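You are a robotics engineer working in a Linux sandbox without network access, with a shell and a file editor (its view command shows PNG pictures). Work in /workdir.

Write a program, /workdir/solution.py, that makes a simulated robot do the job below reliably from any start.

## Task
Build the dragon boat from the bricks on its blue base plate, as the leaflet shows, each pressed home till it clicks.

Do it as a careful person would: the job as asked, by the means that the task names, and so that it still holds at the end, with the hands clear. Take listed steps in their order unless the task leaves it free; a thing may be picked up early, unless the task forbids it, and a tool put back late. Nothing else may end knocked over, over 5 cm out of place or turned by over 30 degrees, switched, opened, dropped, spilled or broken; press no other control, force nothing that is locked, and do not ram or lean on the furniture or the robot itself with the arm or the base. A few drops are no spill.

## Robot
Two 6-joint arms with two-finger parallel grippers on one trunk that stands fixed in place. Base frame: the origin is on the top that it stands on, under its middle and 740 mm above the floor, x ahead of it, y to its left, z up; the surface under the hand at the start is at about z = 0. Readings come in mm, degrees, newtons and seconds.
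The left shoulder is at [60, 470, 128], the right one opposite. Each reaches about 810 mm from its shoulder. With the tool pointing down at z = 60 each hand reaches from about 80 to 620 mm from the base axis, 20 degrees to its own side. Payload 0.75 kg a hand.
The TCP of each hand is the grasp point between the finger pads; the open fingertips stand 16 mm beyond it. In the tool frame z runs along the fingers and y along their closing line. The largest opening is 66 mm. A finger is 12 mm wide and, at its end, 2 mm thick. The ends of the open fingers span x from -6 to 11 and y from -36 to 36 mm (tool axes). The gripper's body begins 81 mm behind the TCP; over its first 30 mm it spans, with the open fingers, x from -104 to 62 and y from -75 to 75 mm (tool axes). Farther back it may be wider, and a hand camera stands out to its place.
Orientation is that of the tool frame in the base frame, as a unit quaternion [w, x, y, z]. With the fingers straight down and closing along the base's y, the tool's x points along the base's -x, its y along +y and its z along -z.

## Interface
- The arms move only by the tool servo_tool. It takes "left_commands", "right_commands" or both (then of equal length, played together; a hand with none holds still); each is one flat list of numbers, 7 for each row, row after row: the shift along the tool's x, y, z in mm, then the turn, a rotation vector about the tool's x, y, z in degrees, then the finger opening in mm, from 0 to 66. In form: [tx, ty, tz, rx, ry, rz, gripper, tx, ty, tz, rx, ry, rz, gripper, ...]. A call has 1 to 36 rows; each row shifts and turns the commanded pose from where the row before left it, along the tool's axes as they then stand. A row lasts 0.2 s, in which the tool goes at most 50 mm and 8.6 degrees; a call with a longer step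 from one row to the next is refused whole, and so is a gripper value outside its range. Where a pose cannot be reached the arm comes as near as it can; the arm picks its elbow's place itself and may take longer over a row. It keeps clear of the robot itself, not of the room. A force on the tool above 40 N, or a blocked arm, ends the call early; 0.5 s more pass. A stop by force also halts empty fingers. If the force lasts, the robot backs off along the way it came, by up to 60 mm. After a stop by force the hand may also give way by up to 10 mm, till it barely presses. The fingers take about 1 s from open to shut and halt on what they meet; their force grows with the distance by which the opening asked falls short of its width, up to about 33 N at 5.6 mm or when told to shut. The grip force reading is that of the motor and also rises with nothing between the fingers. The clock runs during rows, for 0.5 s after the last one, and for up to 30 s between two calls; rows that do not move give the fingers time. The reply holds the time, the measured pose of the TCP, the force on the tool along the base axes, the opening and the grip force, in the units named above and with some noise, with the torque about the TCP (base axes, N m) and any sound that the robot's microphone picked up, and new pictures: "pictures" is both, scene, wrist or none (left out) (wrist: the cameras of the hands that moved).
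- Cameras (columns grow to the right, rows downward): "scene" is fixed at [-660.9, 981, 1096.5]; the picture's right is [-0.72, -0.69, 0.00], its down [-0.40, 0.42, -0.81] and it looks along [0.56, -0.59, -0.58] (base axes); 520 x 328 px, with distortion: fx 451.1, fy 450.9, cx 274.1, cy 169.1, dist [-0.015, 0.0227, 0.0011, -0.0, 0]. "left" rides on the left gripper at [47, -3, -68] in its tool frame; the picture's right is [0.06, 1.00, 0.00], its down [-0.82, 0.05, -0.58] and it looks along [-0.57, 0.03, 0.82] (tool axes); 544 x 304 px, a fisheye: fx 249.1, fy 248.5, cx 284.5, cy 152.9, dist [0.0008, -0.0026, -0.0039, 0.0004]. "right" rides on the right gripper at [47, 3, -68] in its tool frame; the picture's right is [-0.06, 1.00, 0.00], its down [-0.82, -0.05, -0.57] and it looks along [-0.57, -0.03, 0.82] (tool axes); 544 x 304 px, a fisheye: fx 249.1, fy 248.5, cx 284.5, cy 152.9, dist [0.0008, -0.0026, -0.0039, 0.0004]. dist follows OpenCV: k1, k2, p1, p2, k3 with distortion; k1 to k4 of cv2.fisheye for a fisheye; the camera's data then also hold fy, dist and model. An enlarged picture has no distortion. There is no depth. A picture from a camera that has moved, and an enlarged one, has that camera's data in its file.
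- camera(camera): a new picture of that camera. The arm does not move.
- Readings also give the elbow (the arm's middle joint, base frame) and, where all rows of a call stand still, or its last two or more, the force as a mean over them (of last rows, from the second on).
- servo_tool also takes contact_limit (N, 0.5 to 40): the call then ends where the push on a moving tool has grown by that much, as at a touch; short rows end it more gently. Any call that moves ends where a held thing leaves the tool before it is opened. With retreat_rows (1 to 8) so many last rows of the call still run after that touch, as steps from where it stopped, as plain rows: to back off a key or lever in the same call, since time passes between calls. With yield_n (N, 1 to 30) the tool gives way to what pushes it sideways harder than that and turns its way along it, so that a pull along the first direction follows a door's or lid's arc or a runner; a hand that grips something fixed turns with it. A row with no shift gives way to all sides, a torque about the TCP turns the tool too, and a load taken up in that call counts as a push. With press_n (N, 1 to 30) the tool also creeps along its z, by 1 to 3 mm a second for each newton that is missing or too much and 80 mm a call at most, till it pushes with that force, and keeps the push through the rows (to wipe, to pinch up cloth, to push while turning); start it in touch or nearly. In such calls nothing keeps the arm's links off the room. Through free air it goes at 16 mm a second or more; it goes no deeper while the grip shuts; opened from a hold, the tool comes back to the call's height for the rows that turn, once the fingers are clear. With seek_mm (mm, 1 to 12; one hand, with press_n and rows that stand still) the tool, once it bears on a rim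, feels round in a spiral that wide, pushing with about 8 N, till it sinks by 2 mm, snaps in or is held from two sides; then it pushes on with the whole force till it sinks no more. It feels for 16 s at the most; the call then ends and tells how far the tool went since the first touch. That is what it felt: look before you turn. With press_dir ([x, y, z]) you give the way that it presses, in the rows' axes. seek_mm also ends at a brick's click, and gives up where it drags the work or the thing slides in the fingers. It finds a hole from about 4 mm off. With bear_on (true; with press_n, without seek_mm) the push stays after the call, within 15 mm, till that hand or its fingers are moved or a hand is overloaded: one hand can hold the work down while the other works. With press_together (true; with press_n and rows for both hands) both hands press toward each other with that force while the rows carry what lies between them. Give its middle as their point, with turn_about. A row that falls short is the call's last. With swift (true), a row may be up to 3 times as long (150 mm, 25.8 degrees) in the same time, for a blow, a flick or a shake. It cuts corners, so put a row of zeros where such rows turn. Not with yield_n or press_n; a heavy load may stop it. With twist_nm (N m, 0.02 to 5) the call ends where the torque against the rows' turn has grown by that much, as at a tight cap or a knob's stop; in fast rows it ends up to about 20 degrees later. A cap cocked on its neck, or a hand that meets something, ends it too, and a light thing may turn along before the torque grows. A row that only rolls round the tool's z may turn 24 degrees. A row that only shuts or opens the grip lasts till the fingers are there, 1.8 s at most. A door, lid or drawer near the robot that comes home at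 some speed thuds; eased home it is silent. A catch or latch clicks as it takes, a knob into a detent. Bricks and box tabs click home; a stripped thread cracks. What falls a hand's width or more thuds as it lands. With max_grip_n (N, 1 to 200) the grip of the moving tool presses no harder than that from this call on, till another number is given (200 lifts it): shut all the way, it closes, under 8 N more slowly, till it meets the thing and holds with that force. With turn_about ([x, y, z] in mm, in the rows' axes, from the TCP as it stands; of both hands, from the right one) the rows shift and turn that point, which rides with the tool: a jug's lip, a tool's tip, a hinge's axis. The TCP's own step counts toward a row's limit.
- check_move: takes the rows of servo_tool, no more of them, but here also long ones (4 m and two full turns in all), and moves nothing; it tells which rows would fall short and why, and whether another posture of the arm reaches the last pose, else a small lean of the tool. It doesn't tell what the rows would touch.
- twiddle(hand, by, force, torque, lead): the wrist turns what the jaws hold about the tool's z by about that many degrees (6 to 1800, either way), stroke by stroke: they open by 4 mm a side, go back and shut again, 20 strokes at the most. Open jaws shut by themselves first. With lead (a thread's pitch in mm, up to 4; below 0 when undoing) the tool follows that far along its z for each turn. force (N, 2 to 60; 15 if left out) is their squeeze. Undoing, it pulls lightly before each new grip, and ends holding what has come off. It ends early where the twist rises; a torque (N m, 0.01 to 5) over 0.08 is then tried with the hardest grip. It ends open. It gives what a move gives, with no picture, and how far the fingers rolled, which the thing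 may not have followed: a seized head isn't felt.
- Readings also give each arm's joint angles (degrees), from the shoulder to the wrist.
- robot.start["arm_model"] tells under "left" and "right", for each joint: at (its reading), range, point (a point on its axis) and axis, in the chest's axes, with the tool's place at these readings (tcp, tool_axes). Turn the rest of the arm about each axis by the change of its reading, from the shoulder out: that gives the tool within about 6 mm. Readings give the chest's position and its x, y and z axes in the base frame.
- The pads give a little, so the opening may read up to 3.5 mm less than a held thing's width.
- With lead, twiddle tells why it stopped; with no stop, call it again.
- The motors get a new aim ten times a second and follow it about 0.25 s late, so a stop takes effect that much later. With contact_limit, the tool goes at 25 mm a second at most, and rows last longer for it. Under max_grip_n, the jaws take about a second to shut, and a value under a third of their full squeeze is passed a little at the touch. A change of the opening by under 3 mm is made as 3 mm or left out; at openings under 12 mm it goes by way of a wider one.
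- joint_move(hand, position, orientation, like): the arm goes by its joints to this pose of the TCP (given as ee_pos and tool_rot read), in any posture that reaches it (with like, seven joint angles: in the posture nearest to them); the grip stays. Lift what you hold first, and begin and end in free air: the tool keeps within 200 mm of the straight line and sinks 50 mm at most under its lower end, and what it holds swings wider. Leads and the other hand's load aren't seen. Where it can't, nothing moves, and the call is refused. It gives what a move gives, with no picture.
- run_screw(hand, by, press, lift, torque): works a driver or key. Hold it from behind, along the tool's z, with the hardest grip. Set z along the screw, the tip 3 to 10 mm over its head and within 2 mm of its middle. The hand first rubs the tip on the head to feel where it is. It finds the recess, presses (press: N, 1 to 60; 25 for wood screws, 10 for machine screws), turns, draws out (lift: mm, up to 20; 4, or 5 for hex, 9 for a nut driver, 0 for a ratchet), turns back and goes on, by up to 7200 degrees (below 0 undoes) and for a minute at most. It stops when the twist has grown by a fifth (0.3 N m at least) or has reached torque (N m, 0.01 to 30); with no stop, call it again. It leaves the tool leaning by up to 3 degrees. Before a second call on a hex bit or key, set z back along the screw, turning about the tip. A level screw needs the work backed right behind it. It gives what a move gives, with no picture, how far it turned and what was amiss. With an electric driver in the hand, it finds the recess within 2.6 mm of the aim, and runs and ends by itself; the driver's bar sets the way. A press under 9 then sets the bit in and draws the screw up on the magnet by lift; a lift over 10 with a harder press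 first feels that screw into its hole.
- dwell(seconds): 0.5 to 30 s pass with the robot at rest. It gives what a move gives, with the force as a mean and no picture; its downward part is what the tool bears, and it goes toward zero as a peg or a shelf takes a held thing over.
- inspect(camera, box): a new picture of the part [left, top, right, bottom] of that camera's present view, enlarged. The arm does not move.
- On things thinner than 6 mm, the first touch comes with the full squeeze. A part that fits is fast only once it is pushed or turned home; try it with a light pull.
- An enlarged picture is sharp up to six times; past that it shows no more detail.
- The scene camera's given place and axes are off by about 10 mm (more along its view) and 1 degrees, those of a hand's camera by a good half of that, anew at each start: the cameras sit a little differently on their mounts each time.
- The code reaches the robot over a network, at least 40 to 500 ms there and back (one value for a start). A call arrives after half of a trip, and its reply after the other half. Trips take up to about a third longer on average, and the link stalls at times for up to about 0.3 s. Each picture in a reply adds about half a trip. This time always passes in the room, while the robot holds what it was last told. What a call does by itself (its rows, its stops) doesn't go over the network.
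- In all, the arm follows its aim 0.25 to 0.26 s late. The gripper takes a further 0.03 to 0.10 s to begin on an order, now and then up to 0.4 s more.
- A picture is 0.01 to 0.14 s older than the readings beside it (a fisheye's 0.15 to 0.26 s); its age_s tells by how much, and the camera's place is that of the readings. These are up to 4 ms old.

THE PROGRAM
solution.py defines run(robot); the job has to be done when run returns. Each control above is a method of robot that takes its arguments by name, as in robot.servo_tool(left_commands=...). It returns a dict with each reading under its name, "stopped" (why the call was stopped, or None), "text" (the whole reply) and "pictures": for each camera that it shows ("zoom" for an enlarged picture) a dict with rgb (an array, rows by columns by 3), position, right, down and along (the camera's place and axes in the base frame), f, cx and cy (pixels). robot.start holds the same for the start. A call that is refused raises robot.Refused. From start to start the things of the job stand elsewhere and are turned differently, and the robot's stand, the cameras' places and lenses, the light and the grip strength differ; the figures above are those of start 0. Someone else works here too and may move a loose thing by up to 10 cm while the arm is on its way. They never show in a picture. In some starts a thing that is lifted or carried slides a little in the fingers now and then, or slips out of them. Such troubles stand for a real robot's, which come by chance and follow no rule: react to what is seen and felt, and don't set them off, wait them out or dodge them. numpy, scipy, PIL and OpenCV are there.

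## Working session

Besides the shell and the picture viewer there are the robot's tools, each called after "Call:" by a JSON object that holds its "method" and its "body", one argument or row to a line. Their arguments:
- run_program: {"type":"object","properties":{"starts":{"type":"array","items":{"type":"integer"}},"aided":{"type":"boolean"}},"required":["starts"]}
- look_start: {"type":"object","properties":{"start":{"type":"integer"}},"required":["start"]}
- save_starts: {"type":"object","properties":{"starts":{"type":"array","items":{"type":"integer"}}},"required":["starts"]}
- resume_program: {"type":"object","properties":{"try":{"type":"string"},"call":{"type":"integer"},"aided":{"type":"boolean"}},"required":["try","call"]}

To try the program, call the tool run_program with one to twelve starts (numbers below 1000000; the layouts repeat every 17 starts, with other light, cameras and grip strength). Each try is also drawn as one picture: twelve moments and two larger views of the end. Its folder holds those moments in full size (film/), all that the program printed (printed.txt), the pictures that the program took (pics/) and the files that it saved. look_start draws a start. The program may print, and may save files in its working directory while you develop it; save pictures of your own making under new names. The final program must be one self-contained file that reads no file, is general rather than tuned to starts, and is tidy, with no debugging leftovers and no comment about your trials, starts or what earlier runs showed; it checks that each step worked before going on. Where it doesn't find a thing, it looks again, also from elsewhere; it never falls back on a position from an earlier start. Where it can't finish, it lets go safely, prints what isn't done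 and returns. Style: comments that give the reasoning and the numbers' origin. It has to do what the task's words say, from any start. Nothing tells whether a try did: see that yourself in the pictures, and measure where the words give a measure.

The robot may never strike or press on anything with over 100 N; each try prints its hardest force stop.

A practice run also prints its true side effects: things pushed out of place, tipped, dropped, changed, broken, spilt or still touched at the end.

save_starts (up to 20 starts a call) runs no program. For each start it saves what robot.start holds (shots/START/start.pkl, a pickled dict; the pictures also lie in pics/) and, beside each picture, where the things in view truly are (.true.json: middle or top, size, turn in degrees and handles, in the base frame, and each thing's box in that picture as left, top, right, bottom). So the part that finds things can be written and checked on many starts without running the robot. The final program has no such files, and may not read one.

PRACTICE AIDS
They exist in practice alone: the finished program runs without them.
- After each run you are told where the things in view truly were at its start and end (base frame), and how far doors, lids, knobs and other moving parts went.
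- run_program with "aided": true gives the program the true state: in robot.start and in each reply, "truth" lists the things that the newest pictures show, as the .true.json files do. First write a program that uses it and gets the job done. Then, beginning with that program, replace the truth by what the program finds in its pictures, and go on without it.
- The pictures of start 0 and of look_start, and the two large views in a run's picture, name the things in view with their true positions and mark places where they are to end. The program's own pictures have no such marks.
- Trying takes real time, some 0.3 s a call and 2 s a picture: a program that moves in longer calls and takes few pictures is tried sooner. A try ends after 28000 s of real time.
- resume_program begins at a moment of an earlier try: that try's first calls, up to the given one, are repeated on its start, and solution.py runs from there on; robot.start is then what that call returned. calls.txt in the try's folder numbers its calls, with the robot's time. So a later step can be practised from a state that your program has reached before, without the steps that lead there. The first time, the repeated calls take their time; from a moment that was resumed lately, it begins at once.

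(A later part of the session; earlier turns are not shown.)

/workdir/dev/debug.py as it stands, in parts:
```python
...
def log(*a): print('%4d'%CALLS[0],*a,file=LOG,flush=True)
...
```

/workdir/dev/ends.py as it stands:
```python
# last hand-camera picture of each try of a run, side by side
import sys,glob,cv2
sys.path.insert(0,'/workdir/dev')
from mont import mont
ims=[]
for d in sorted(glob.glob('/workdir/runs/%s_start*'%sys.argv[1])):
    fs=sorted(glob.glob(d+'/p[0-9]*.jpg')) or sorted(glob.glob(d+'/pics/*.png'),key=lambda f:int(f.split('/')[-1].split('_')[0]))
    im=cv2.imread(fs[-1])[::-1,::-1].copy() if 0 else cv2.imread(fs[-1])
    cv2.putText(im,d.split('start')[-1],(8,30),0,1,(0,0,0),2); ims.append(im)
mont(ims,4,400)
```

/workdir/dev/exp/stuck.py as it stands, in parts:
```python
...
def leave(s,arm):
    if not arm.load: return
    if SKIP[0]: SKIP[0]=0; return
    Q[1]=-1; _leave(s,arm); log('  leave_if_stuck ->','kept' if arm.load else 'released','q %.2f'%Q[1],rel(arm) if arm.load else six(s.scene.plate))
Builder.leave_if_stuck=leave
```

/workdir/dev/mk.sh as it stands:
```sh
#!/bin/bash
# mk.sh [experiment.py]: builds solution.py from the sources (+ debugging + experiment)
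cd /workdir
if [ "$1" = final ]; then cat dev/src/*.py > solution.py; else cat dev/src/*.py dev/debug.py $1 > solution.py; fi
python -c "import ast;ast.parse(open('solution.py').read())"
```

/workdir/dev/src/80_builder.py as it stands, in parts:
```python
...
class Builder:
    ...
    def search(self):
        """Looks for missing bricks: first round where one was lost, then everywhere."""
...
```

Call:
{"method": "run_program", "body": {
  "starts": [419705,323000,335090,359273,371363,407615]
}}

```text
start 419705: the program ran to its end; ended at 2339 s after 1107 calls; force stops 0; side effects: none; picture: runs/046_start419705/film.png
truly, at the start (base frame, mm): blue base plate middle [161.0, -12.0, 14.0], turned -66.0 degrees; red two-by-four brick middle [314.0, 196.0, 21.0], turned 88.0 degrees; red two-by-two brick middle [298.0, -9.0, 21.0], turned 120.0 degrees; red two-by-four brick middle [298.0, 282.0, 21.0], turned -51.0 degrees; yellow two-by-four brick middle [377.0, -220.0, 21.0], turned -87.0 degrees; yellow two-by-four brick middle [371.0, 76.0, 21.0], turned -91.0 degrees; yellow two-by-four brick middle [274.0, -242.0, 21.0], turned 177.0 degrees; brown two-by-six building plate middle [149.0, -208.0, 13.0], turned 173.0 degrees; brown two-by-six building plate middle [374.0, -89.0, 14.0], turned 90.0 degrees; white two-by-two brick middle [347.0, 369.0, 21.0], turned -162.0 degrees; white two-by-two brick middle [364.0, 167.0, 21.0], turned 107.0 degrees; green two-by-two brick middle [445.0, -84.0, 21.0], turned -143.0 degrees; green two-by-two brick middle [149.0, 240.0, 17.0], turned 132.0 degrees; beige round brick middle [442.0, 40.0, 21.0], turned -98.0 degrees; beige round brick middle [287.0, 46.0, 21.0], turned -165.0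 degrees; green two-by-two sloped brick middle [170.0, 299.0, 21.0], turned -11.0 degrees
truly, at the end (base frame, mm): blue base plate middle [202.0, -21.0, 14.0], turned -88.0 degrees; red two-by-four brick middle [204.0, -69.0, 27.0], turned -88.0 degrees; red two-by-two brick middle [202.0, -21.0, 27.0], turned -88.0 degrees; red two-by-four brick middle [200.0, 27.0, 27.0], turned 92.0 degrees; yellow two-by-four brick middle [204.0, -85.0, 46.0], turned 92.0 degrees; yellow two-by-four brick middle [200.0, 43.0, 46.0], turned 92.0 degrees; yellow two-by-four brick middle [202.0, -21.0, 46.0], turned -88.0 degrees; brown two-by-six building plate middle [203.0, -37.0, 59.0], turned 2.0 degrees; brown two-by-six building plate middle [201.0, 11.0, 59.0], turned 2.0 degrees; white two-by-two brick middle [201.0, 11.0, 72.0], turned 92.0 degrees; white two-by-two brick middle [202.0, -37.0, 72.0], turned -88.0 degrees; green two-by-two brick middle [205.0, -101.0, 66.0], turned 2.0 degrees; green two-by-two brick middle [205.0, -101.0, 85.0], turned 92.0 degrees; beige round brick middle [202.0, -37.0, 91.0], turned -88.0 degrees; beige round brick middle [201.0, 11.0, 91.0], turned 92.0 degrees; green two-by-two sloped brick middle [199.0, 59.0, 85.0], turned -88.0 degrees
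Trying again: on purpose: rest.
Trying again: on purpose: halfhigh.
Trying again: on purpose: high.
Trying again: stopped in row 20 (right hand): the held thing left the tool; the commanded pose is now the measured one.
Trying again: on purpose: half.
Trying again: on purpose: rest.
Trying again: on purpose: lift.
Trying again: on purpose: high.
Trying again: on purpose: caught.
Trying again: on purpose: half.
Trying again: on purpose: lift.
Trying again: on purpose: halfhigh.
Trying again: on purpose: lift.
The dragon boat is built.

start 323000: the program ran to its end; ended at 2212 s after 967 calls; force stops 0; side effects: none; picture: runs/046_start323000/film.png
truly, at the start (base frame, mm): blue base plate middle [221.0, -2.0, 14.0], turned 90.0 degrees; red two-by-four brick middle [314.0, 196.0, 21.0], turned 88.0 degrees; red two-by-two brick middle [409.0, -178.0, 21.0], turned 28.0 degrees; red two-by-four brick middle [229.0, 164.0, 21.0], turned 67.0 degrees; yellow two-by-four brick middle [315.0, -221.0, 21.0], turned 87.0 degrees; yellow two-by-four brick middle [379.0, 150.0, 21.0], turned -154.0 degrees; yellow two-by-four brick middle [398.0, -239.0, 21.0], turned 162.0 degrees; brown two-by-six building plate middle [298.0, -334.0, 14.0], turned 147.0 degrees; brown two-by-six building plate middle [374.0, -89.0, 14.0], turned 90.0 degrees; white two-by-two brick middle [270.0, 267.0, 21.0], turned -86.0 degrees; white two-by-two brick middle [403.0, 212.0, 21.0], turned 68.0 degrees; green two-by-two brick middle [354.0, 48.0, 21.0], turned 168.0 degrees; green two-by-two brick middle [427.0, 264.0, 21.0], turned 2.0 degrees; beige round brick middle [425.0, -13.0, 21.0], turned -70.0 degrees; beige round brick middle [449.0, -91.0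, 21.0], turned 129.0 degrees; green two-by-two sloped brick middle [297.0, 360.0, 21.0], turned 138.0 degrees
truly, at the end (base frame, mm): blue base plate middle [219.0, -41.0, 14.0], turned 86.0 degrees; red two-by-four brick middle [216.0, -89.0, 27.0], turned -94.0 degrees; red two-by-two brick middle [219.0, -41.0, 27.0], turned 176.0 degrees; red two-by-four brick middle [223.0, 6.0, 27.0], turned -94.0 degrees; yellow two-by-four brick middle [219.0, -42.0, 46.0], turned -94.0 degrees; yellow two-by-four brick middle [224.0, 22.0, 46.0], turned -94.0 degrees; yellow two-by-four brick middle [215.0, -105.0, 46.0], turned -94.0 degrees; brown two-by-six building plate middle [222.0, -10.0, 59.0], turned -4.0 degrees; brown two-by-six building plate middle [218.0, -57.0, 59.0], turned -4.0 degrees; white two-by-two brick middle [222.0, -10.0, 72.0], turned 86.0 degrees; white two-by-two brick middle [218.0, -58.0, 72.0], turned 176.0 degrees; green two-by-two brick middle [214.0, -121.0, 85.0], turned -4.0 degrees; green two-by-two brick middle [225.0, 38.0, 66.0], turned 86.0 degrees; beige round brick middle [218.0, -57.0, 91.0], turned 176.0 degrees; beige round brick middle [221.0, -9.0, 91.0], turned -94.0 degrees; green two-by-two sloped brick middle [225.0, 38.0, 85.0], turned -94.0 degrees
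Trying again: the red 2x2 brick is not where it was seen.
Trying again: on purpose: lift.
Trying again: on purpose: caught.
Trying again: on purpose: halfhigh.
Trying again: on purpose: caught.
Trying again: on purpose: halfhigh.
Trying again: on purpose: lift.
Trying again: on purpose: high.
Trying again: on purpose: rest.
Trying again: on purpose: high.
Trying again: on purpose: half.
Trying again: on purpose: high.
The dragon boat is built.

start 335090: the program ran to its end; ended at 1851 s after 945 calls; force stops 1, the hardest at 40 N; side effects: none; picture: runs/046_start335090/film.png
truly, at the start (base frame, mm): blue base plate middle [205.0, -5.0, 14.0], turned 91.0 degrees; red two-by-four brick middle [391.0, 193.0, 21.0], turned -4.0 degrees; red two-by-two brick middle [335.0, -214.0, 21.0], turned 170.0 degrees; red two-by-four brick middle [299.0, 362.0, 21.0], turned -35.0 degrees; yellow two-by-four brick middle [425.0, -146.0, 21.0], turned 33.0 degrees; yellow two-by-four brick middle [353.0, 76.0, 21.0], turned -90.0 degrees; yellow two-by-four brick middle [207.0, -174.0, 21.0], turned -78.0 degrees; brown two-by-six building plate middle [175.0, -300.0, 14.0], turned 109.0 degrees; brown two-by-six building plate middle [359.0, -90.0, 14.0], turned 91.0 degrees; white two-by-two brick middle [182.0, 156.0, 21.0], turned 39.0 degrees; white two-by-two brick middle [419.0, 78.0, 21.0], turned 91.0 degrees; green two-by-two brick middle [299.0, 43.0, 21.0], turned 92.0 degrees; green two-by-two brick middle [391.0, 262.0, 21.0], turned 105.0 degrees; beige round brick middle [346.0, -8.0, 21.0], turned 24.0 degrees; beige round brick middle [405.0, 131.0, 21.0], turned -73.0 degrees; green two-by-two sloped brick middle [238.0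, 229.0, 21.0], turned 161.0 degrees
truly, at the end (base frame, mm): blue base plate middle [208.0, -14.0, 14.0], turned 83.0 degrees; red two-by-four brick middle [202.0, -62.0, 27.0], turned 83.0 degrees; red two-by-two brick middle [208.0, -14.0, 27.0], turned 173.0 degrees; red two-by-four brick middle [214.0, 33.0, 27.0], turned 83.0 degrees; yellow two-by-four brick middle [200.0, -78.0, 46.0], turned -97.0 degrees; yellow two-by-four brick middle [216.0, 49.0, 46.0], turned 83.0 degrees; yellow two-by-four brick middle [208.0, -14.0, 46.0], turned 83.0 degrees; brown two-by-six building plate middle [212.0, 18.0, 59.0], turned -7.0 degrees; brown two-by-six building plate middle [206.0, -30.0, 59.0], turned -7.0 degrees; white two-by-two brick middle [212.0, 18.0, 72.0], turned 173.0 degrees; white two-by-two brick middle [206.0, -30.0, 72.0], turned -97.0 degrees; green two-by-two brick middle [198.0, -94.0, 66.0], turned -7.0 degrees; green two-by-two brick middle [218.0, 65.0, 66.0], turned -97.0 degrees; beige round brick middle [206.0, -30.0, 91.0], turned -97.0 degrees; beige round brick middle [212.0, 18.0, 91.0], turned 83.0 degrees; green two-by-two sloped brick middle [218.0, 65.0, 85.0], turned -97.0 degrees
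Trying again: on purpose: half.
Trying again: on purpose: rest.
Trying again: on purpose: half.
Trying again: on purpose: lift.
Trying again: on purpose: high.
The dragon boat is built.

start 359273: the program ran to its end; ended at 2340 s after 973 calls; force stops 0; side effects: none; picture: runs/046_start359273/film.png
truly, at the start (base frame, mm): blue base plate middle [204.0, 7.0, 14.0], turned 88.0 degrees; red two-by-four brick middle [426.0, 140.0, 21.0], turned -133.0 degrees; red two-by-two brick middle [421.0, -30.0, 21.0], turned -99.0 degrees; red two-by-four brick middle [236.0, 164.0, 21.0], turned 92.0 degrees; yellow two-by-four brick middle [319.0, -185.0, 21.0], turned 92.0 degrees; yellow two-by-four brick middle [421.0, 27.0, 21.0], turned -165.0 degrees; yellow two-by-four brick middle [245.0, -196.0, 21.0], turned -174.0 degrees; brown two-by-six building plate middle [160.0, -238.0, 14.0], turned 60.0 degrees; brown two-by-six building plate middle [354.0, -86.0, 14.0], turned 88.0 degrees; white two-by-two brick middle [325.0, 319.0, 21.0], turned 170.0 degrees; white two-by-two brick middle [364.0, 216.0, 21.0], turned 87.0 degrees; green two-by-two brick middle [300.0, 50.0, 21.0], turned 89.0 degrees; green two-by-two brick middle [183.0, 188.0, 21.0], turned 134.0 degrees; beige round brick middle [306.0, 177.0, 21.0], turned 112.0 degrees; beige round brick middle [438.0, -103.0, 21.0], turned 60.0 degrees; green two-by-two sloped brick middle [433.0, 267.0, 21.0], turned 153.0 degrees
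truly, at the end (base frame, mm): blue base plate middle [206.0, -4.0, 14.0], turned 88.0 degrees; red two-by-four brick middle [204.0, -52.0, 27.0], turned -92.0 degrees; red two-by-two brick middle [206.0, -4.0, 27.0], turned -2.0 degrees; red two-by-four brick middle [207.0, 44.0, 27.0], turned -92.0 degrees; yellow two-by-four brick middle [203.0, -68.0, 46.0], turned -92.0 degrees; yellow two-by-four brick middle [208.0, 60.0, 46.0], turned -92.0 degrees; yellow two-by-four brick middle [206.0, -4.0, 46.0], turned -92.0 degrees; brown two-by-six building plate middle [207.0, 28.0, 59.0], turned -2.0 degrees; brown two-by-six building plate middle [205.0, -20.0, 59.0], turned -2.0 degrees; white two-by-two brick middle [207.0, 28.0, 72.0], turned -92.0 degrees; white two-by-two brick middle [205.0, -20.0, 72.0], turned 178.0 degrees; green two-by-two brick middle [203.0, -84.0, 85.0], turned 178.0 degrees; green two-by-two brick middle [208.0, 76.0, 66.0], turned -92.0 degrees; beige round brick middle [207.0, 28.0, 91.0], turned -92.0 degrees; beige round brick middle [205.0, -20.0, 91.0], turned 88.0 degrees; green two-by-two sloped brick middle [208.0, 76.0, 85.0], turned -92.0 degrees
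Trying again: on purpose: caught.
Trying again: on purpose: caught.
Trying again: on purpose: high.
Trying again: on purpose: half.
Trying again: on purpose: rest.
Trying again: on purpose: high.
Trying again: on purpose: half.
Trying again: on purpose: rest.
Trying again: on purpose: caught.
Trying again: on purpose: caught.
The dragon boat is built.

start 371363: the program ran to its end; ended at 2119 s after 1013 calls; force stops 0; side effects: none; picture: runs/046_start371363/film.png
truly, at the start (base frame, mm): blue base plate middle [214.0, 2.0, 14.0], turned 89.0 degrees; red two-by-four brick middle [337.0, 202.0, 21.0], turned 99.0 degrees; red two-by-two brick middle [304.0, -66.0, 21.0], turned -46.0 degrees; red two-by-four brick middle [168.0, 346.0, 21.0], turned -7.0 degrees; yellow two-by-four brick middle [315.0, -204.0, 21.0], turned 78.0 degrees; yellow two-by-four brick middle [371.0, 23.0, 21.0], turned 55.0 degrees; yellow two-by-four brick middle [209.0, -300.0, 21.0], turned -68.0 degrees; brown two-by-six building plate middle [152.0, -189.0, 14.0], turned 39.0 degrees; brown two-by-six building plate middle [400.0, -216.0, 14.0], turned 4.0 degrees; white two-by-two brick middle [429.0, 239.0, 21.0], turned 174.0 degrees; white two-by-two brick middle [421.0, 106.0, 21.0], turned -119.0 degrees; green two-by-two brick middle [439.0, -8.0, 21.0], turned 74.0 degrees; green two-by-two brick middle [239.0, 329.0, 21.0], turned 106.0 degrees; beige round brick middle [395.0, 185.0, 21.0], turned 152.0 degrees; beige round brick middle [375.0, -89.0, 21.0], turned 140.0 degrees; green two-by-two sloped brick middle [339.0, 349.0, 21.0], turned 127.0 degrees
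truly, at the end (base frame, mm): blue base plate middle [208.0, -21.0, 14.0], turned 87.0 degrees; red two-by-four brick middle [211.0, 27.0, 27.0], turned -93.0 degrees; red two-by-two brick middle [208.0, -21.0, 27.0], turned 177.0 degrees; red two-by-four brick middle [205.0, -69.0, 27.0], turned -93.0 degrees; yellow two-by-four brick middle [205.0, -85.0, 46.0], turned -93.0 degrees; yellow two-by-four brick middle [212.0, 43.0, 46.0], turned 87.0 degrees; yellow two-by-four brick middle [208.0, -21.0, 46.0], turned -93.0 degrees; brown two-by-six building plate middle [210.0, 11.0, 59.0], turned 177.0 degrees; brown two-by-six building plate middle [207.0, -37.0, 59.0], turned 177.0 degrees; white two-by-two brick middle [210.0, 11.0, 72.0], turned -93.0 degrees; white two-by-two brick middle [207.0, -37.0, 72.0], turned -3.0 degrees; green two-by-two brick middle [204.0, -101.0, 85.0], turned -93.0 degrees; green two-by-two brick middle [213.0, 59.0, 66.0], turned -93.0 degrees; beige round brick middle [210.0, 11.0, 91.0], turned -93.0 degrees; beige round brick middle [207.0, -37.0, 91.0], turned 177.0 degrees; green two-by-two sloped brick middle [213.0, 59.0, 85.0], turned -93.0 degrees
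Trying again: on purpose: lift.
Trying again: on purpose: half.
Trying again: on purpose: high.
Trying again: on purpose: high.
Trying again: on purpose: rest.
Trying again: the white 2x2 brick is not where it was seen.
Trying again: on purpose: high.
Trying again: on purpose: rest.
Trying again: on purpose: high.
The dragon boat is built.

start 407615: the program ran to its end; ended at 1918 s after 936 calls; force stops 0; side effects: none; picture: runs/046_start407615/film.png
truly, at the start (base frame, mm): blue base plate middle [194.0, 34.0, 14.0], turned 87.0 degrees; red two-by-four brick middle [314.0, 196.0, 21.0], turned 88.0 degrees; red two-by-two brick middle [311.0, -151.0, 21.0], turned 92.0 degrees; red two-by-four brick middle [257.0, 195.0, 21.0], turned -88.0 degrees; yellow two-by-four brick middle [423.0, -194.0, 21.0], turned 148.0 degrees; yellow two-by-four brick middle [436.0, -18.0, 21.0], turned -61.0 degrees; yellow two-by-four brick middle [295.0, -288.0, 21.0], turned -80.0 degrees; brown two-by-six building plate middle [170.0, -153.0, 14.0], turned 51.0 degrees; brown two-by-six building plate middle [374.0, -89.0, 14.0], turned 90.0 degrees; white two-by-two brick middle [327.0, 367.0, 21.0], turned -16.0 degrees; white two-by-two brick middle [374.0, 212.0, 21.0], turned 89.0 degrees; green two-by-two brick middle [426.0, 62.0, 21.0], turned 138.0 degrees; green two-by-two brick middle [214.0, 324.0, 21.0], turned -137.0 degrees; beige round brick middle [371.0, 151.0, 21.0], turned 91.0 degrees; beige round brick middle [450.0, 171.0, 21.0], turned 92.0 degrees; green two-by-two sloped brick middle [431.0, 226.0, 21.0], turned -163.0 degrees
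truly, at the end (base frame, mm): blue base plate middle [194.0, 28.0, 14.0], turned 85.0 degrees; red two-by-four brick middle [190.0, -20.0, 27.0], turned -95.0 degrees; red two-by-two brick middle [194.0, 28.0, 27.0], turned -95.0 degrees; red two-by-four brick middle [198.0, 76.0, 27.0], turned 85.0 degrees; yellow two-by-four brick middle [188.0, -36.0, 46.0], turned -95.0 degrees; yellow two-by-four brick middle [200.0, 92.0, 46.0], turned 85.0 degrees; yellow two-by-four brick middle [194.0, 28.0, 46.0], turned 85.0 degrees; brown two-by-six building plate middle [197.0, 60.0, 59.0], turned 175.0 degrees; brown two-by-six building plate middle [193.0, 12.0, 59.0], turned -5.0 degrees; white two-by-two brick middle [197.0, 60.0, 72.0], turned 85.0 degrees; white two-by-two brick middle [193.0, 12.0, 72.0], turned 175.0 degrees; green two-by-two brick middle [187.0, -52.0, 85.0], turned 85.0 degrees; green two-by-two brick middle [201.0, 107.0, 66.0], turned -5.0 degrees; beige round brick middle [197.0, 60.0, 91.0], turned -95.0 degrees; beige round brick middle [192.0, 12.0, 91.0], turned -95.0 degrees; green two-by-two sloped brick middle [201.0, 108.0, 85.0], turned -95.0 degrees
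Trying again: the red 2x4 brick is not where it was seen.
Trying again: on purpose: halfhigh.
Trying again: on purpose: caught.
Trying again: on purpose: halfhigh.
Trying again: on purpose: rest.
Trying again: on purpose: caught.
Trying again: on purpose: caught.
Trying again: on purpose: halfhigh.
Trying again: on purpose: high.
Trying again: on purpose: halfhigh.
The dragon boat is built.
```

```bash
cd /workdir; for d in runs/046_*; do echo "== $d"; grep -E "INJECT|leave_if|pop|force on|tamp|thud" $d/log.txt | cut -c1-130 | awk '{printf "%s%s", ($2=="INJECT"?"\n":" |"), $0}' | sed 's/  */ /g; s/leave_if_stuck -> //g' | cut -c1-260; echo; done; grep -B14 -A10 "force on" runs/046_start335090/log.txt | cut -c1-190
```

```text
== runs/046_start323000

 161 INJECT 2 lift | 173 released q 0.97 [230. -2.2 9. 0. 0. -89.9]
 242 INJECT 4 caught | 247 released q 0.98 [230. -0.2 9.4 0.5 0.1 -89.8]
 362 INJECT 7 halfhigh | 372 released q 0.94 [229.2 -5.9 9. 0. 0. -89.9]
 397 INJECT 8 caught | 403 released q 0.91 [232. -2.4 9.7 0.3 -0.1 -89.8]
 435 INJECT 9 halfhigh | 444 released q 0.97 [229.7 1.7 9. 0. 0. -89.8]
 511 INJECT 11 lift | 523 released q 0.93 [229.1 3.7 9. -0. -0. -90.2]
 559 INJECT 12 high | 562 send servo_tool t1299 ['heard: pop'] | 569 released q 0.93 [224.7 -4.3 9. 0. 0. -89.9]
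 635 INJECT 14 rest | 642 released q 0.89 [227.5 -4.2 9.8 0.1 -0.2 -89.8]
 702 INJECT 15 high | 711 released q 0.88 [225.3 -9.8 9. 0. 0. -89.6]
 799 INJECT 17 half | 804 send servo_tool t1848 ['heard: pop'] | 808 released q 0.94 [227.2 -6.2 9. 0. 0. -89.9]
 936 INJECT 20 high | 939 send servo_tool t2154 ['heard: pop'] | 940 kept q 0.20 [ 2.6 -0.9 24.1 -0.6 -1.2 -0.1] | 942 send servo_tool t2161 ['heard: pop']

== runs/046_start335090

 223 INJECT 4 half | 233 released q 0.96 [205. -2.4 9. 0. 0. -89. ]
 341 INJECT 7 rest | 349 released q 0.93 [203.8 -4.8 9.1 0.1 -0. -89.4]
 380 INJECT 8 half | 392 released q 0.92 [206.4 -4. 9. 0. 0. -89.7]
 462 INJECT 10 lift | 473 released q 0.91 [208.2 -3.4 9. 0. 0. -89.9] | 833 send servo_tool t1649 ['heard: click, pop'] | 839 send servo_tool t1658 ['stopped in row 6 (right hand): the force on the tool passed its limit at 40 N (the readings are fr | 846 tamp 
 914 INJECT 20 high | 917 send servo_tool t1802 ['heard: pop'] | 918 kept q 0.18 [ 1.4 -0.2 26.2 0.2 -1.4 -0.2]

== runs/046_start359273

 175 INJECT 3 caught | 181 released q 0.97 [206.9 3.7 9.6 0.2 0. -92.3]
 268 INJECT 5 caught | 274 released q 0.95 [206.9 4.4 9.2 0.2 -0.1 -92.3]
 311 INJECT 6 high | 320 released q 0.97 [206.6 1.8 9. -0. -0. -92.3]
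 349 INJECT 7 half | 360 released q 0.95 [207.4 0.6 9. -0. -0. -92.3]
 418 INJECT 9 rest | 425 released q 0.95 [207. -3.5 9.3 0.1 -0.1 -92.4]
 521 INJECT 12 high | 524 send servo_tool t1301 ['heard: pop'] | 530 released q 0.94 [207. -7. 9. -0. -0. -92.3]
 596 INJECT 14 half | 606 released q 0.93 [208.5 -8.8 9. -0. -0. -92.4]
 644 INJECT 15 rest | 651 released q 0.92 [208.7 -8.7 9.5 0.1 0.1 -92.5] | 675 send servo_tool t1655 ['heard: pop']
 689 INJECT 16 caught | 701 released q 0.93 [208.1 -8.5 9.3 0. 0.1 -92.4] | 709 tamp green 2x2 brick | 744 tamp green 2x2 brick | 771 tamp beige round brick
 958 INJECT 20 caught | 963 released q 0.86 [208.2 -6.7 9.2 0.1 0.2 -92.5]

== runs/046_start371363

 110 INJECT 1 lift | 122 released q 0.94 [214.1 0.9 9. -0. -0. -91. ]
 156 INJECT 2 half | 167 released q 0.97 [215.7 -1.1 9. -0. -0. -90.6]
 346 INJECT 6 high | 355 released q 0.97 [214.2 -4.5 9. -0. -0. -90.4]
 425 INJECT 7 high | 435 released q 0.94 [211.3 3.6 9. -0. -0. -90.2]
 499 INJECT 9 rest | 506 released q 0.94 [208.9 -3.2 9.1 0.1 -0. -90.9]
 663 INJECT 13 high | 667 send servo_tool t1416 ['heard: pop'] | 673 released q 0.92 [208.4 4.2 9. -0. -0. -90.7]
 734 INJECT 15 rest | 741 released q 0.86 [208.2 5.2 9.5 0.1 0. -91.1]
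 983 INJECT 20 high | 986 send servo_tool t2069 ['heard: pop'] | 987 kept q 0.17 [ 3.2 -0.4 22.2 -0. -1.6 -0.2] | 989 send servo_tool t2075 ['heard: pop']

== runs/046_start407615

 142 INJECT 1 halfhigh | 153 released q 0.96 [193.2 22.8 9. -0. -0. -90.1]
 223 INJECT 3 caught | 229 released q 0.96 [191.2 23.2 9.2 0. 0.3 -90.3]
 385 INJECT 7 halfhigh | 395 released q 0.90 [190.9 20.4 9. -0. -0. -90.3]
 457 INJECT 9 rest | 464 released q 0.98 [193.1 21.8 9. 0.1 0. -90.3]
 529 INJECT 11 caught | 534 released q 0.92 [192.5 22.1 9.1 0. 0.1 -90.4]
 604 INJECT 13 caught | 609 released q 0.91 [192.5 22.8 9.1 -0.2 0.3 -90.3]
 642 INJECT 14 halfhigh | 646 kept q 0.24 [-2.6 -0.9 29.1 -0.2 1.2 -0. ]
 692 INJECT 15 high | 701 released q 0.90 [190.4 41.6 9. 0. 0. -90. ]
 907 INJECT 20 halfhigh | 910 send servo_tool t1865 ['heard: pop'] | 911 kept q 0.25 [ 2.1 -0.7 27.1 -0.6 -1.1 -0. ]

== runs/046_start419705

 158 INJECT 1 rest | 166 released q 0.94 [194.1 2.2 8.6 -0.4 0.2 -89.9]
 321 INJECT 5 halfhigh | 332 released q 0.93 [192.5 -3.2 9. 0. 0. -89.9]
 370 INJECT 6 high | 379 released q 0.96 [191.3 -8. 9. 0. 0. -89.7] | 401 kept q 0.26 [ 6.7 6. 29.2 0.7 -0.2 3.7]
 471 INJECT 7 half | 483 released q 0.89 [193.9 -8.8 9. -0. -0. -90.2]
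 520 INJECT 8 rest | 528 released q 0.93 [193.6 -5.4 8.8 -0.2 0.2 -89.9]
 608 INJECT 10 lift | 619 released q 0.89 [194.9 -9.4 9. 0. 0. -89.9]
 657 INJECT 11 high | 666 released q 0.87 [195.4 -8.1 9. 0. 0. -89.8]
 763 INJECT 14 caught | 769 released q 0.84 [195.2 -8.5 8.6 -0.4 0. -89.8]
 811 INJECT 15 half | 821 released q 0.85 [195.9 -7.6 9. 0. 0. -89.8]
 912 INJECT 17 lift | 916 send servo_tool t1940 ['heard: pop'] | 918 send servo_tool t1942 ['heard: click, pop'] | 922 released q 0.81 [197.3 -5.1 9. 0. 0. -90. ]
1017 INJECT 19 halfhigh |1021 kept q 0.25 [ 1.1 1.1 29.4 -0.5 -1. 0.4]
1070 INJECT 20 lift |1078 kept q 0.22 [ 0.1 2.6 9.9 0.2 -2.2 -0.2] |1080 kept q 0.21 [ 0.8 2. 38.1 -0.3 -3.3 -0.3]

 822 press right green 2x3 slope
 825     rel [ 1.   1.1 29.6  0.2  0.3 -0.4] hand [ 0.5  0.2 -0.4  0.4 -0. ] q 0.89 0.79 plate [208.2  -4.4   9.  -89.8]
 827     rel [ 1.2 -0.9  7.4  0.1 -0.1 -0. ] hand [ 0.5  0.2 -0.3  0.4  0.1] q 0.87 0.80 plate [208.5  -4.2   9.4 -89.9]
 829    bear 6.0 [1.  0.1 4.1 0.2] [0.8 2.6 7.8]
 829    touch F [0.8, 2.6, 7.8]
 830     rel [ 0.8  0.   4.2 -0.   0.2  0.1] hand [ 0.5  0.2 -0.3  0.4  0.2] q 0.89 0.80 plate [208.5  -4.4   9.3 -89.8]
 830    bear 6.0 [0.8 0.  4.2 0.1] [0.8 2.6 7.8]
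 831    rub * [-1.8 -0.1] -> [ 0.9  0.1  4.1 -0. ] lead [ 0.4 -0.4  0.1] F [ 0.   1.8 12.5]
 832    rub   [-1.4 -0.2] -> [-0.  -0.1  3.1 -0. ] lead [ 0.3 -0.3 -0.1] F [-0.8  1.3  9.1]
 833    send servo_tool t1649 ['heard: click, pop']
 833    push 14 F [-0.3, 1.5, 17.6] [ 0.  -0.2 -0.1  0.1] fast 18 t1649
 834    push 20 F [-1.8, -3.0, 18.6] [ 0.1 -0.2 -0.   0.1] fast 18 t1652
 835    push 26 F [0.1, -0.4, 25.8] [ 0.1 -0.1 -0.1  0.1] fast 18 t1654
 837    push 32 F [-1.3, -0.9, 30.9] [ 0.2 -0.2  0.1  0.1] fast 18 t1656
 839    send servo_tool t1658 ['stopped in row 6 (right hand): the force on the tool passed its limit at 40 N (the readings are from after the stop); the commanded pose is now the me']
 839    push 38 F [0.1, 0.1, -1.3] [ 0.2 -0.1  0.1  0.2] fast 18 t1658
 846 tamp green 2x3 slope
 854    push 10 F [-1.3, -2.2, 13.7]  fast 18 t1681
 855    push 18 F [0.9, 3.0, 21.7]  fast 18 t1683
 856    push 26 F [-0.5, -1.5, 28.1]  fast 18 t1685
 857    push 32 F [-1.7, -2.5, 33.3]  fast 18 t1688
 862   BUILT 19 [-0.1 -0.   0.5  0.6  0.6  0. ] fast 18 t1695 0.90
 862 tamp green 2x3 slope
 870    push 10 F [-0.1, -0.4, 13.8]  fast 18 t1708
 871    push 18 F [-0.1, -0.2, 21.8]  fast 18 t1710
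```

```bash
cd /workdir && sed -n '/ 862 tamp/,$p' runs/046_start335090/log.txt | cut -c1-170 | head -40; echo; sed -n '/ 660/,/ 790/p' runs/046_start359273/log.txt | cut -c1-170 | head -5; grep -n "" runs/046_start359273/log.txt | sed -n '/press left green 2x2 brick/,$p' | awk '$2>=665 && $2<=790' | cut -c1-170; echo; sed -n '/ 936 INJECT/,$p' runs/046_start323000/log.txt | cut -c1-170; python dev/ends.py 046
```

```text
 862 tamp green 2x3 slope
 870    push 10 F [-0.1, -0.4, 13.8]  fast 18 t1708
 871    push 18 F [-0.1, -0.2, 21.8]  fast 18 t1710
 872    push 26 F [-0.1, 0.9, 28.7]  fast 18 t1712
 873    push 32 F [-0.1, 1.0, 33.6]  fast 18 t1715
 875 tamp red 2x3 brick
 875 tamp orange 1x2 brick
 886    send servo_tool t1745 ['heard: click']
 886    push 10 F [1.1, 1.0, 15.9]  fast 19 t1745
 888 take right orange 1x2 brick [ 293.7 -265.7    7. ] studs [0. 0. 1.] yaw -171 tilt 0 rel -0
 904     held [-0.2  0.   1.5  0.1 -0.2] q 0.93 g 30.4
 904 press right orange 1x2 brick
 908     rel [-0.6  0.7 27.8  0.3 -0.4  0.2] hand [-0.3  0.1  1.3  0.1 -0.2] q 0.88 0.85 plate [208.4  -4.7   9.  -89.7]
 910     rel [-1.9  0.2  9.   0.2 -0.  -0.1] hand [-0.4  0.1  1.1  0.2 -0.3] q 0.87 0.83 plate [208.5  -4.5   9.1 -89.7]
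 912    bear 6.0 [-2.  -0.1  4.1  0.3] [ 0.1  4.4 10.9]
 912    touch F [0.1, 4.4, 10.9]
 913     rel [-1.9 -0.1  4.3  0.1  0.1  0.3] hand [-0.4  0.1  1.   0.3 -0.3] q 0.87 0.81 plate [208.5  -4.4   9.1 -89.7]
 913    bear 6.0 [-1.9 -0.1  4.3  0.3] [ 0.1  4.4 10.9]
 914    rub * [2.9 0.1] -> [ 0.1 -0.5  3.   0.1] lead [-0.2  0.5  0.2] F [0.  1.3 4.8]
 914 INJECT 20 high
 915    send servo_tool t1800 ['heard: click']
 915    push 14 F [-1.4, -4.8, 15.3] [-0.  -0.3 -0.2 -0. ] fast 20 t1800
 916   !! press_home on purpose: high
 917    send servo_tool t1802 ['heard: pop']
 918   leave_if_stuck -> kept q 0.18 [ 1.4 -0.2 26.2  0.2 -1.4 -0.2]
 921 find_boat [207.7 -11.7   8.8   0.2  -0.1 -97.6]
 921 press right orange 1x2 brick
 924     rel [-1.8  0.2 31.8  0.  -1.7  0.2] hand [-0.6  0.   1.1 -1.9 -0.2] q 0.91 0.83 plate [207.9 -11.8   9.  -97.6]
 927     rel [-1.7 -0.9  7.7 -0.   0.   0. ] hand [-0.6  0.   1.1 -2.  -0.1] q 0.91 0.80 plate [208.5 -11.7   9.3 -97.6]
 928    bear 6.0 [-2.4  0.3  4.1  0.1] [-0.8  1.1  7. ]
 928    touch F [-0.8, 1.1, 7.0]
 929     rel [-2.3  0.6  4.3 -0.   0.1  0.1] hand [-0.6  0.   1.2 -2.  -0.1] q 0.90 0.82 plate [208.  -11.7   9.  -97.6]
 929    bear 6.0 [-2.3  0.6  4.3  0.1] [-0.8  1.1  7. ]
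 930    rub * [ 3.3 -0.8] -> [ 0.1 -0.   4.2 -0. ] lead [0.1 0.4 0.2] F [1.6 4.2 5.4]
 931    rub * [1.8 0.1] -> [ 1.4  0.1  3.3 -0.2] lead [-0.2  0.4  0. ] F [0.2 4.7 4.6]
 932    rub   [-1.  -0.2] -> [ 1.5  0.1  2.9 -0.2] lead [ 0.1 -0.3 -0.3] F [-0.2 -0.9  5.6]
 933    rub   [-1.  -0.1] -> [ 0.1 -0.1  2.7  0.1] lead [ 0.  -0.2 -0.1] F [ 0.  -0.3  7.3]
 934    send servo_tool t1829 ['heard: click']
 934    push 14 F [-0.2, 1.4, 16.2] [ 0.1 -0.3  0.2  0.1] fast 20 t1829
 941   BUILT 20 [-0.   0.   0.8 -0.2 -0.1 -0.1] fast 20 t1840 0.89

254: 675    send servo_tool t1655 ['heard: pop']
255: 677     held [-0.2 -0.1 -0.4 -0.2  0.1] q 0.92 g 30.5
256: 677 press right green 2x2 brick
257: 682     rel [ 2.5  0.6 29.2 -0.   0.2  0. ] hand [-0.2 -0.1 -0.4 -0.1  0.2] q 0.88 0.92 plate [208.2  -8.8   9.3 -92.4]
258: 685     rel [ 2.2  0.7  7.6  0.1 -0.3  0. ] hand [-0.2 -0.1 -0.4 -0.1  0.2] q 0.87 0.94 plate [208.2  -8.8   9.2 -92.5]
259: 686    bear 6.0 [ 1.8 -0.2  3.6  0. ] [ 1.8 -0.6  8.8]
260: 686    touch F [1.8, -0.6, 8.8]
261: 687     rel [ 2.  -0.5  3.7  0.   0.   0. ] hand [-0.2 -0.1 -0.4 -0.1  0.3] q 0.87 0.94 plate [208.5  -8.7   9.1 -92.5]
262: 687    bear 6.0 [ 2.  -0.5  3.7  0. ] [ 1.8 -0.6  8.8]
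263: 688    rub * [-2.9  0.7] -> [ 1.6 -0.4  3.7  0. ] lead [ 0.1 -0.7  0.3] F [-3.1 -5.3  7. ]
264: 689    rub   [-2.1  0.5] -> [0.  0.  2.9 0. ] lead [ 0.1 -0.8  0.3] F [-1.7 -4.2  8.2]
265: 689 INJECT 16 caught
266: 689   !! press_home on purpose: caught
267: 691    send servo_tool t1698 ['heard: click']
268: 691    push 14 F [-0.2, -2.2, 14.6] [ 0.1 -0.6 -0.6 -0. ] fast 15 t1698
269: 692    push 20 F [-0.6, -1.1, 20.1] [ 0.1 -0.4 -0.6 -0. ] fast 15 t1700
270: 693    push 26 F [-0.7, 0.9, 28.9] [ 0.1 -0.4 -0.7 -0. ] fast 15 t1703
271: 695    push 32 F [-0.7, -1.9, 29.9] [ 0.  -0.1 -0.3 -0.1] fast 15 t1706
272: 697    push 38 F [0.8, 0.8, 39.2] [ 0.1 -0.1 -0.5 -0.2] fast 15 t1709
273: 701   leave_if_stuck -> released q 0.93 [208.1  -8.5   9.3   0.    0.1 -92.4]
274: 706 find_boat [208.3  -8.6   8.8   0.    0.1 -92.4]
275: 709 tamp green 2x2 brick
276: 722    push 10 F [0.3, 0.1, 14.6]  fast 15 t1767
277: 723    push 18 F [1.6, 1.5, 20.1]  fast 15 t1770
278: 724    push 26 F [0.3, -1.4, 26.3]  fast 15 t1772
279: 725    push 32 F [-0.5, 0.9, 34.4]  fast 15 t1775
280: 736    push 10 F [-0.2, -0.8, 14.3]  fast 15 t1798
281: 737    push 18 F [-0.5, -0.3, 20.1]  fast 15 t1800
282: 738    push 26 F [-0.1, -0.6, 28.2]  fast 15 t1803
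283: 739    push 32 F [0.4, 1.4, 34.2]  fast 15 t1806
284: 744   BUILT 16 [ 0.1 -0.2  0.   0.2  0.7  0. ] fast 15 t1815 0.96
285: 744 tamp green 2x2 brick
286: 751    push 10 F [-1.0, -1.9, 13.7]  fast 15 t1830
287: 752    push 18 F [0.8, 0.4, 22.8]  fast 15 t1832
288: 753    push 26 F [-0.6, -2.0, 25.7]  fast 15 t1835
289: 754    push 32 F [0.3, 0.3, 34.7]  fast 15 t1838
290: 766    push 10 F [-1.1, -2.6, 12.2]  fast 15 t1863
291: 767    push 18 F [-0.8, -4.2, 20.0]  fast 15 t1865
292: 768    push 26 F [0.0, -2.3, 24.5]  fast 15 t1868
293: 769    push 32 F [0.8, -0.9, 33.9]  fast 15 t1870
294: 771 tamp beige round brick
295: 786    send servo_tool t1908 ['heard: click']
296: 786    push 10 F [-1.2, -3.2, 11.8]  fast 16 t1908

 936 INJECT 20 high
 937    send servo_tool t2151 ['heard: click']
 937    push 14 F [0.0, 0.8, 17.0] [ 0.2 -0.1 -0.6 -0.1] fast 20 t2151
 938   !! press_home on purpose: high
 939    send servo_tool t2154 ['heard: pop']
 940   leave_if_stuck -> kept q 0.20 [ 2.6 -0.9 24.1 -0.6 -1.2 -0.1]
 942    send servo_tool t2161 ['heard: pop']
 944 find_boat [226.3 -42.3   9.3   0.3  -0.1 -93.8]
 944 press right orange 1x2 brick
 947     rel [-1.6  1.6 31.3  0.   0.1 -0. ] hand [-0.9  0.3  1.2 -0.7  0.2] q 0.88 0.76 plate [225.6 -42.8   9.7 -93.8]
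 950     rel [-0.9  0.6  7.4 -0.1 -0.2 -0.1] hand [-0.9  0.3  1.2 -0.8  0.3] q 0.88 0.81 plate [225.3 -42.7   9.5 -93.8]
 951    send servo_tool t2178 ['heard: click']
 952    bear 6.0 [-2.7  0.5  4.3 -0.2] [2.6 3.6 6.6]
 952    touch F [2.6, 3.6, 6.6]
 953     rel [-2.6  0.3  4.3  0.3  0.2 -0.2] hand [-0.9  0.3  1.2 -0.7  0.3] q 0.89 0.80 plate [225.6 -42.5   9.6 -93.8]
 953    bear 6.0 [-2.6  0.3  4.3 -0.2] [2.6 3.6 6.6]
 954    rub * [ 3.6 -0.4] -> [ 1.2 -0.6  3.6  0.2] lead [-0.3  0.   0.1] F [0.9 2.5 3.2]
 955    rub   [-1.7  0.8] -> [ 1.4 -0.6  2.9  0.2] lead [-0.3 -0.2  0.4] F [1.  0.1 5.9]
 956    rub   [-1.9  0.8] -> [ 0.2 -0.3  1.9  0.1] lead [-0.3 -0.4  0.4] F [0.1 0.8 6.6]
 957    send servo_tool t2189 ['heard: click']
 957    push 14 F [0.7, 1.3, 16.7] [-0.1 -0.3 -0.2 -0.1] fast 20 t2189
 963   BUILT 20 [ 0.2 -0.3  0.6  0.4  0.3 -0.2] fast 20 t2200 0.87
 966 find_boat [226.  -42.3   9.3   0.3  -0.1 -93.9]
 967 cpu 60 t2212
```

View /workdir/tmp/a.png

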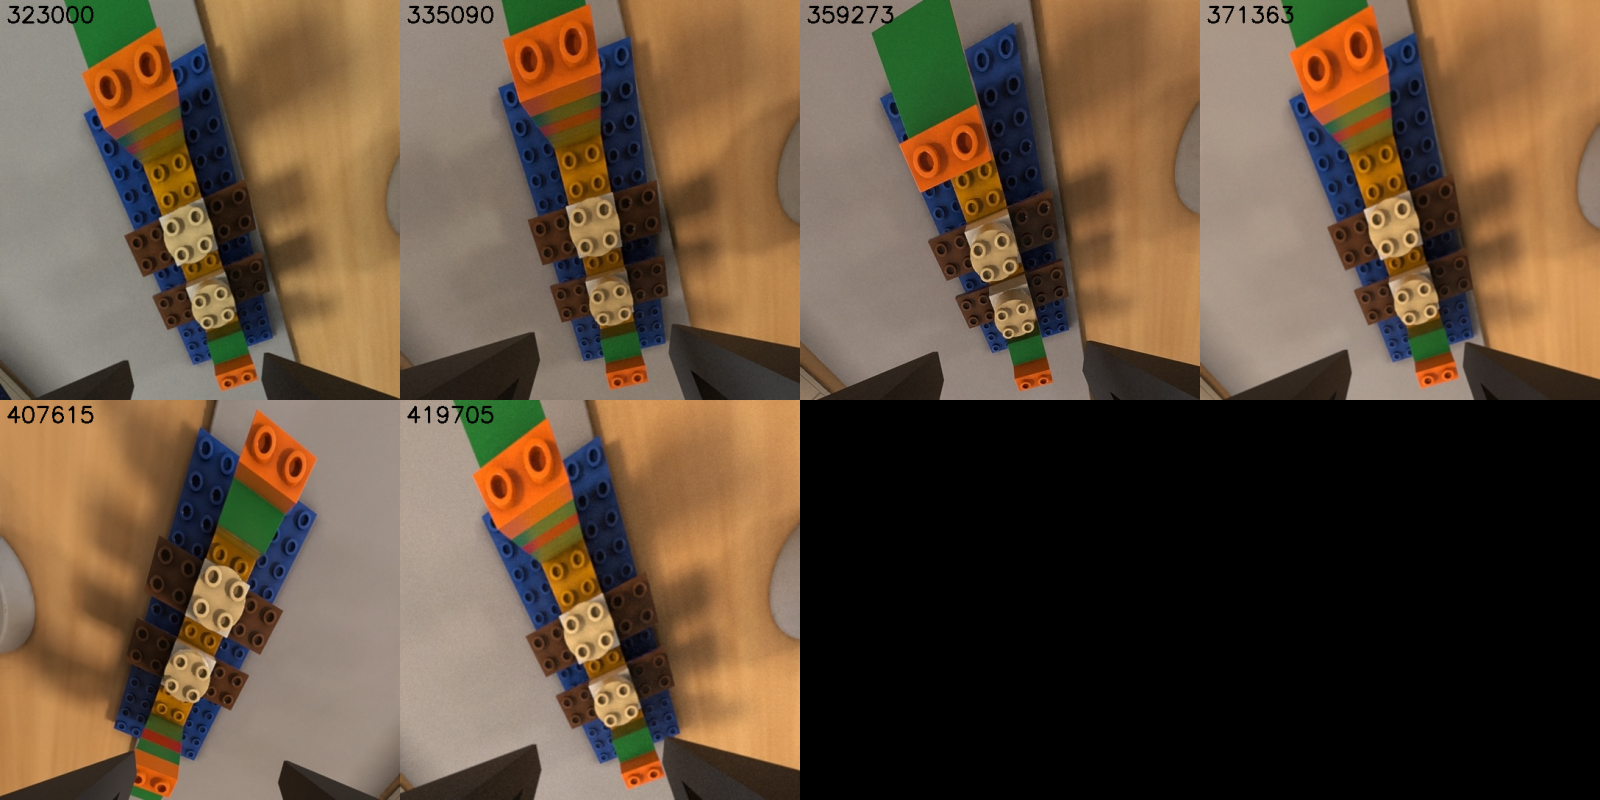

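```bash
cd /workdir && python - <<'E'
import glob,re,collections
C=collections.Counter(); V=collections.Counter()
for f in sorted(glob.glob('runs/0[234]*_*/log.txt')):
    run=int(f[5:8])
    if run<29: continue
    L=open(f).read().split('\n')
    for i,l in enumerate(L):
        m=re.search(r'^ *(\d+) +push (\d+) F \[(.*?)\] (\[.*\])',l)
        if m:
            clicked='click' in L[i-1] and 'pop' not in L[i-1]
            (C if clicked else V)[int(m.group(2))]+=1
            if clicked and int(m.group(2))>26: print(f,l, '|', [x for x in L[:i] if ' press ' in x][-1])
print(sorted(C.items())); print(sorted(V.items()))
E
grep -l "force on the tool" runs/0[34]*/log.txt | while read f; do echo $f; grep -A1 "force on the tool" $f | grep -v "force on" | cut -c1-100; done
```

```text
runs/030_start76/log.txt  787    push 32 F [-0.8, -3.2, 33.8] [ 0.7 -0.2 -0.4 -0.1] fast 19 t1550 |  773 press right green 2x3 slope
runs/032_start130012/log.txt  803    push 32 F [1.3, 2.8, 35.2] [ 0.3 -0.  -0.5 -0. ] fast 19 t1654 |  789 press right green 2x3 slope
runs/032_start30002/log.txt  713    push 38 F [0.3, -0.9, -0.9] [ 0.7  0.  -0.2 -0.2] fast 19 t1506 |  697 press right green 2x3 slope
runs/043_start600158/log.txt  858    push 32 F [0.1, 0.3, 38.6] [ 0.7 -0.3  0.2  0.1] fast 19 t2002 |  839 press right green 2x3 slope
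[(8, 5), (14, 962), (20, 220), (26, 59), (32, 3), (38, 1)]
[(8, 11), (14, 316), (20, 81), (26, 22), (32, 11), (35, 2), (37, 1), (38, 8), (39, 1), (40, 1), (41, 2), (42, 1)]
runs/032_start20001/log.txt
 566    push 41 F [0.8, -2.8, 1.9] [ 0.3  0.2 -0.2 -0.2] fast 13 t1180
--
 740    push 39 F [0.1, -0.9, 0.9] [-0.4  0.5 -0.1 -0.1] fast 14 t1516
--
 842    push 41 F [-1.4, 0.3, -1.1] [-0.1  0.4 -1.5  0.2] fast 16 t1709
runs/032_start30002/log.txt
 713    push 38 F [0.3, -0.9, -0.9] [ 0.7  0.  -0.2 -0.2] fast 19 t1506
runs/032_start60005/log.txt
 641    push 42 F [-0.7, -0.7, -0.4] [ 0.3 -0.2 -0.   0.1] fast 15 t1395
runs/046_start335090/log.txt
 839    push 38 F [0.1, 0.1, -1.3] [ 0.2 -0.1  0.1  0.2] fast 18 t1658
```

```bash
cd /workdir && dev/mk.sh final && awk 'length>120' solution.py; cp solution.py dev/final_047.py; cp -r dev/src dev/src_047; diff dev/final_044.py solution.py; python -c "
s=[17*(30000+911*i)+l for i,l in enumerate([2,5,8,13,14,9,7,11,16,1,4,0])]; print(s)
import os; print([x for x in s if any(d.endswith('start%d'%x) for d in os.listdir('runs'))])"; md5sum solution.py
```

```text
1848c1848
<         """Pushes ever harder till the load clicks, and any joint under it that has popped.
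---
>         """Pushes ever harder till the load clicks, and any joint under it that has popped; then eases off.
1859c1859
<         start, due, force = height(), max(self.link.fast, len(self.scene.built)) + 1, 14
---
>         start, due, force = height(), max(self.fast, len(self.scene.built)) + 1, 14
1864a1865
>         arm.ease()      # it may yet slip onto the studs as the push comes off
1866a1868,1876
>     def release(self, arm):
>         """Lets go of a load that is on its studs. Returns it."""
>         kind, slot = self.scene.todo[0]
>         if kind is BROWN:
>             # Beside an oar the fingers stand between studs, and could prise the bricks there loose.
>             # So they open only a little, and the boat is lifted to drop clear of them as they do.
>             arm.move(shift(z=4) @ arm.tool, 20)
>         return self.let_go(arm, 1.8 if kind is BROWN else 12, self.scene.plate @ slot)
> 
1882,1890c1892,1895
<             caught = self.line_up(arm, shift(z=STUD_H + 3) @ start) or self.find_studs(arm, slot, start)
<             home = caught and self.drive_home(arm, slot)
<             arm.ease()
<             if home:
<                 if kind is BROWN:
<                     # Beside an oar the fingers stand between studs, and could prise the bricks there loose.
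<                     # So they open only a little, and the boat is lifted to drop clear of them as they do.
<                     arm.move(shift(z=4) @ arm.tool, 20)
<                 return self.confirm(self.let_go(arm, 1.8 if kind is BROWN else 12, scene.plate @ slot))
---
>             if not (self.line_up(arm, shift(z=STUD_H + 3) @ start) or self.find_studs(arm, slot, start)):
>                 arm.ease()
>             elif self.drive_home(arm, slot):
>                 return self.confirm(self.release(arm))
1892a1898,1918
>     def leave_if_stuck(self, arm):
>         """Pushes a load home and lets it go if it has caught on its studs, so that the hand does not carry
>         the boat off by it. A boat that has already come up with it is first set down again."""
>         scene = self.scene
>         if not arm.load or arm.load.kind is not scene.todo[0][0]:
>             return
>         slot = scene.todo[0][1]
>         if norm(offset(inverse(scene.plate) @ arm.held, slot)[:2]) > 10:
>             return
>         picture = arm.look(CLOSE)
>         plate, quality = max((fit_in_place(picture, scene.boat, arm.held @ shift(z=-gap) @ inverse(slot), (3,) * 6)
>                               for gap in (0, 3)), key=lambda entry: entry[1])
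>         lifted = offset(plate @ slot, slot)[2] > MAT + 4      # pictures tell this height to 2 mm
>         if quality > 0.6 and not arm.load.doubts and (lifted or has_caught(inverse(plate) @ arm.held, slot)):
>             scene.plate = plate
>             if lifted:
>                 scene.plate = flat(*plate[:2, 3], MAT, heading(plate))
>                 arm.move(scene.plate @ inverse(plate) @ arm.tool, 40)
>             if self.drive_home(arm, slot) or lifted:
>                 self.release(arm)
> 
1996a2023,2032
>     def draw_clear(self, arm):
>         """Takes a hand up from where a mishap left it, and finds out whether it still has its load."""
>         if arm.tool[2, 3] < 200:
>             self.leave_if_stuck(arm)
>             arm.back_off()
>         if arm.load and arm.opening < 10:       # no brick is under 15 mm wide
>             self.scene.lost, arm.load = arm.held[:3, 3], None
>             arm.set_grip(66)
>         self.leave_if_stuck(arm)
> 
1998c2034
<         """Draws clear after a mishap, and finds out what is still held and where the boat is."""
---
>         """Draws clear after a mishap, and finds out where the boat is."""
2000,2004c2036
<             if arm.tool[2, 3] < 200:
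<                 arm.back_off()
<             if arm.load and arm.opening < 10:       # no brick is under 15 mm wide
<                 self.scene.lost, arm.load = arm.held[:3, 3], None
<                 arm.set_grip(66)
---
>             self.draw_clear(arm)
2034,2039c2066,2075
<             try:
<                 if arm.load:
<                     self.put_down(arm, self.scene.plate)
<                 self.park(arm)
<             except (*MISHAPS, Unfinished) as reason:
<                 print(f'The {arm.side} hand stays where it is: {reason}.')
---
>             for attempt in range(3):
>                 try:
>                     if attempt or arm.load:
>                         self.draw_clear(arm)
>                     if arm.load:
>                         self.put_down(arm, self.scene.plate)
>                     self.park(arm)
>                     break
>                 except (*MISHAPS, Unfinished) as reason:
>                     print(f'The {arm.side} hand is not clear: {reason}.')
[510002, 525492, 540982, 556474, 571962, 587444, 602929, 618420, 633912, 649384, 664874, 680357]
[]
dba99c0f2762c4bd6cad77d507ad6894  solution.py
```

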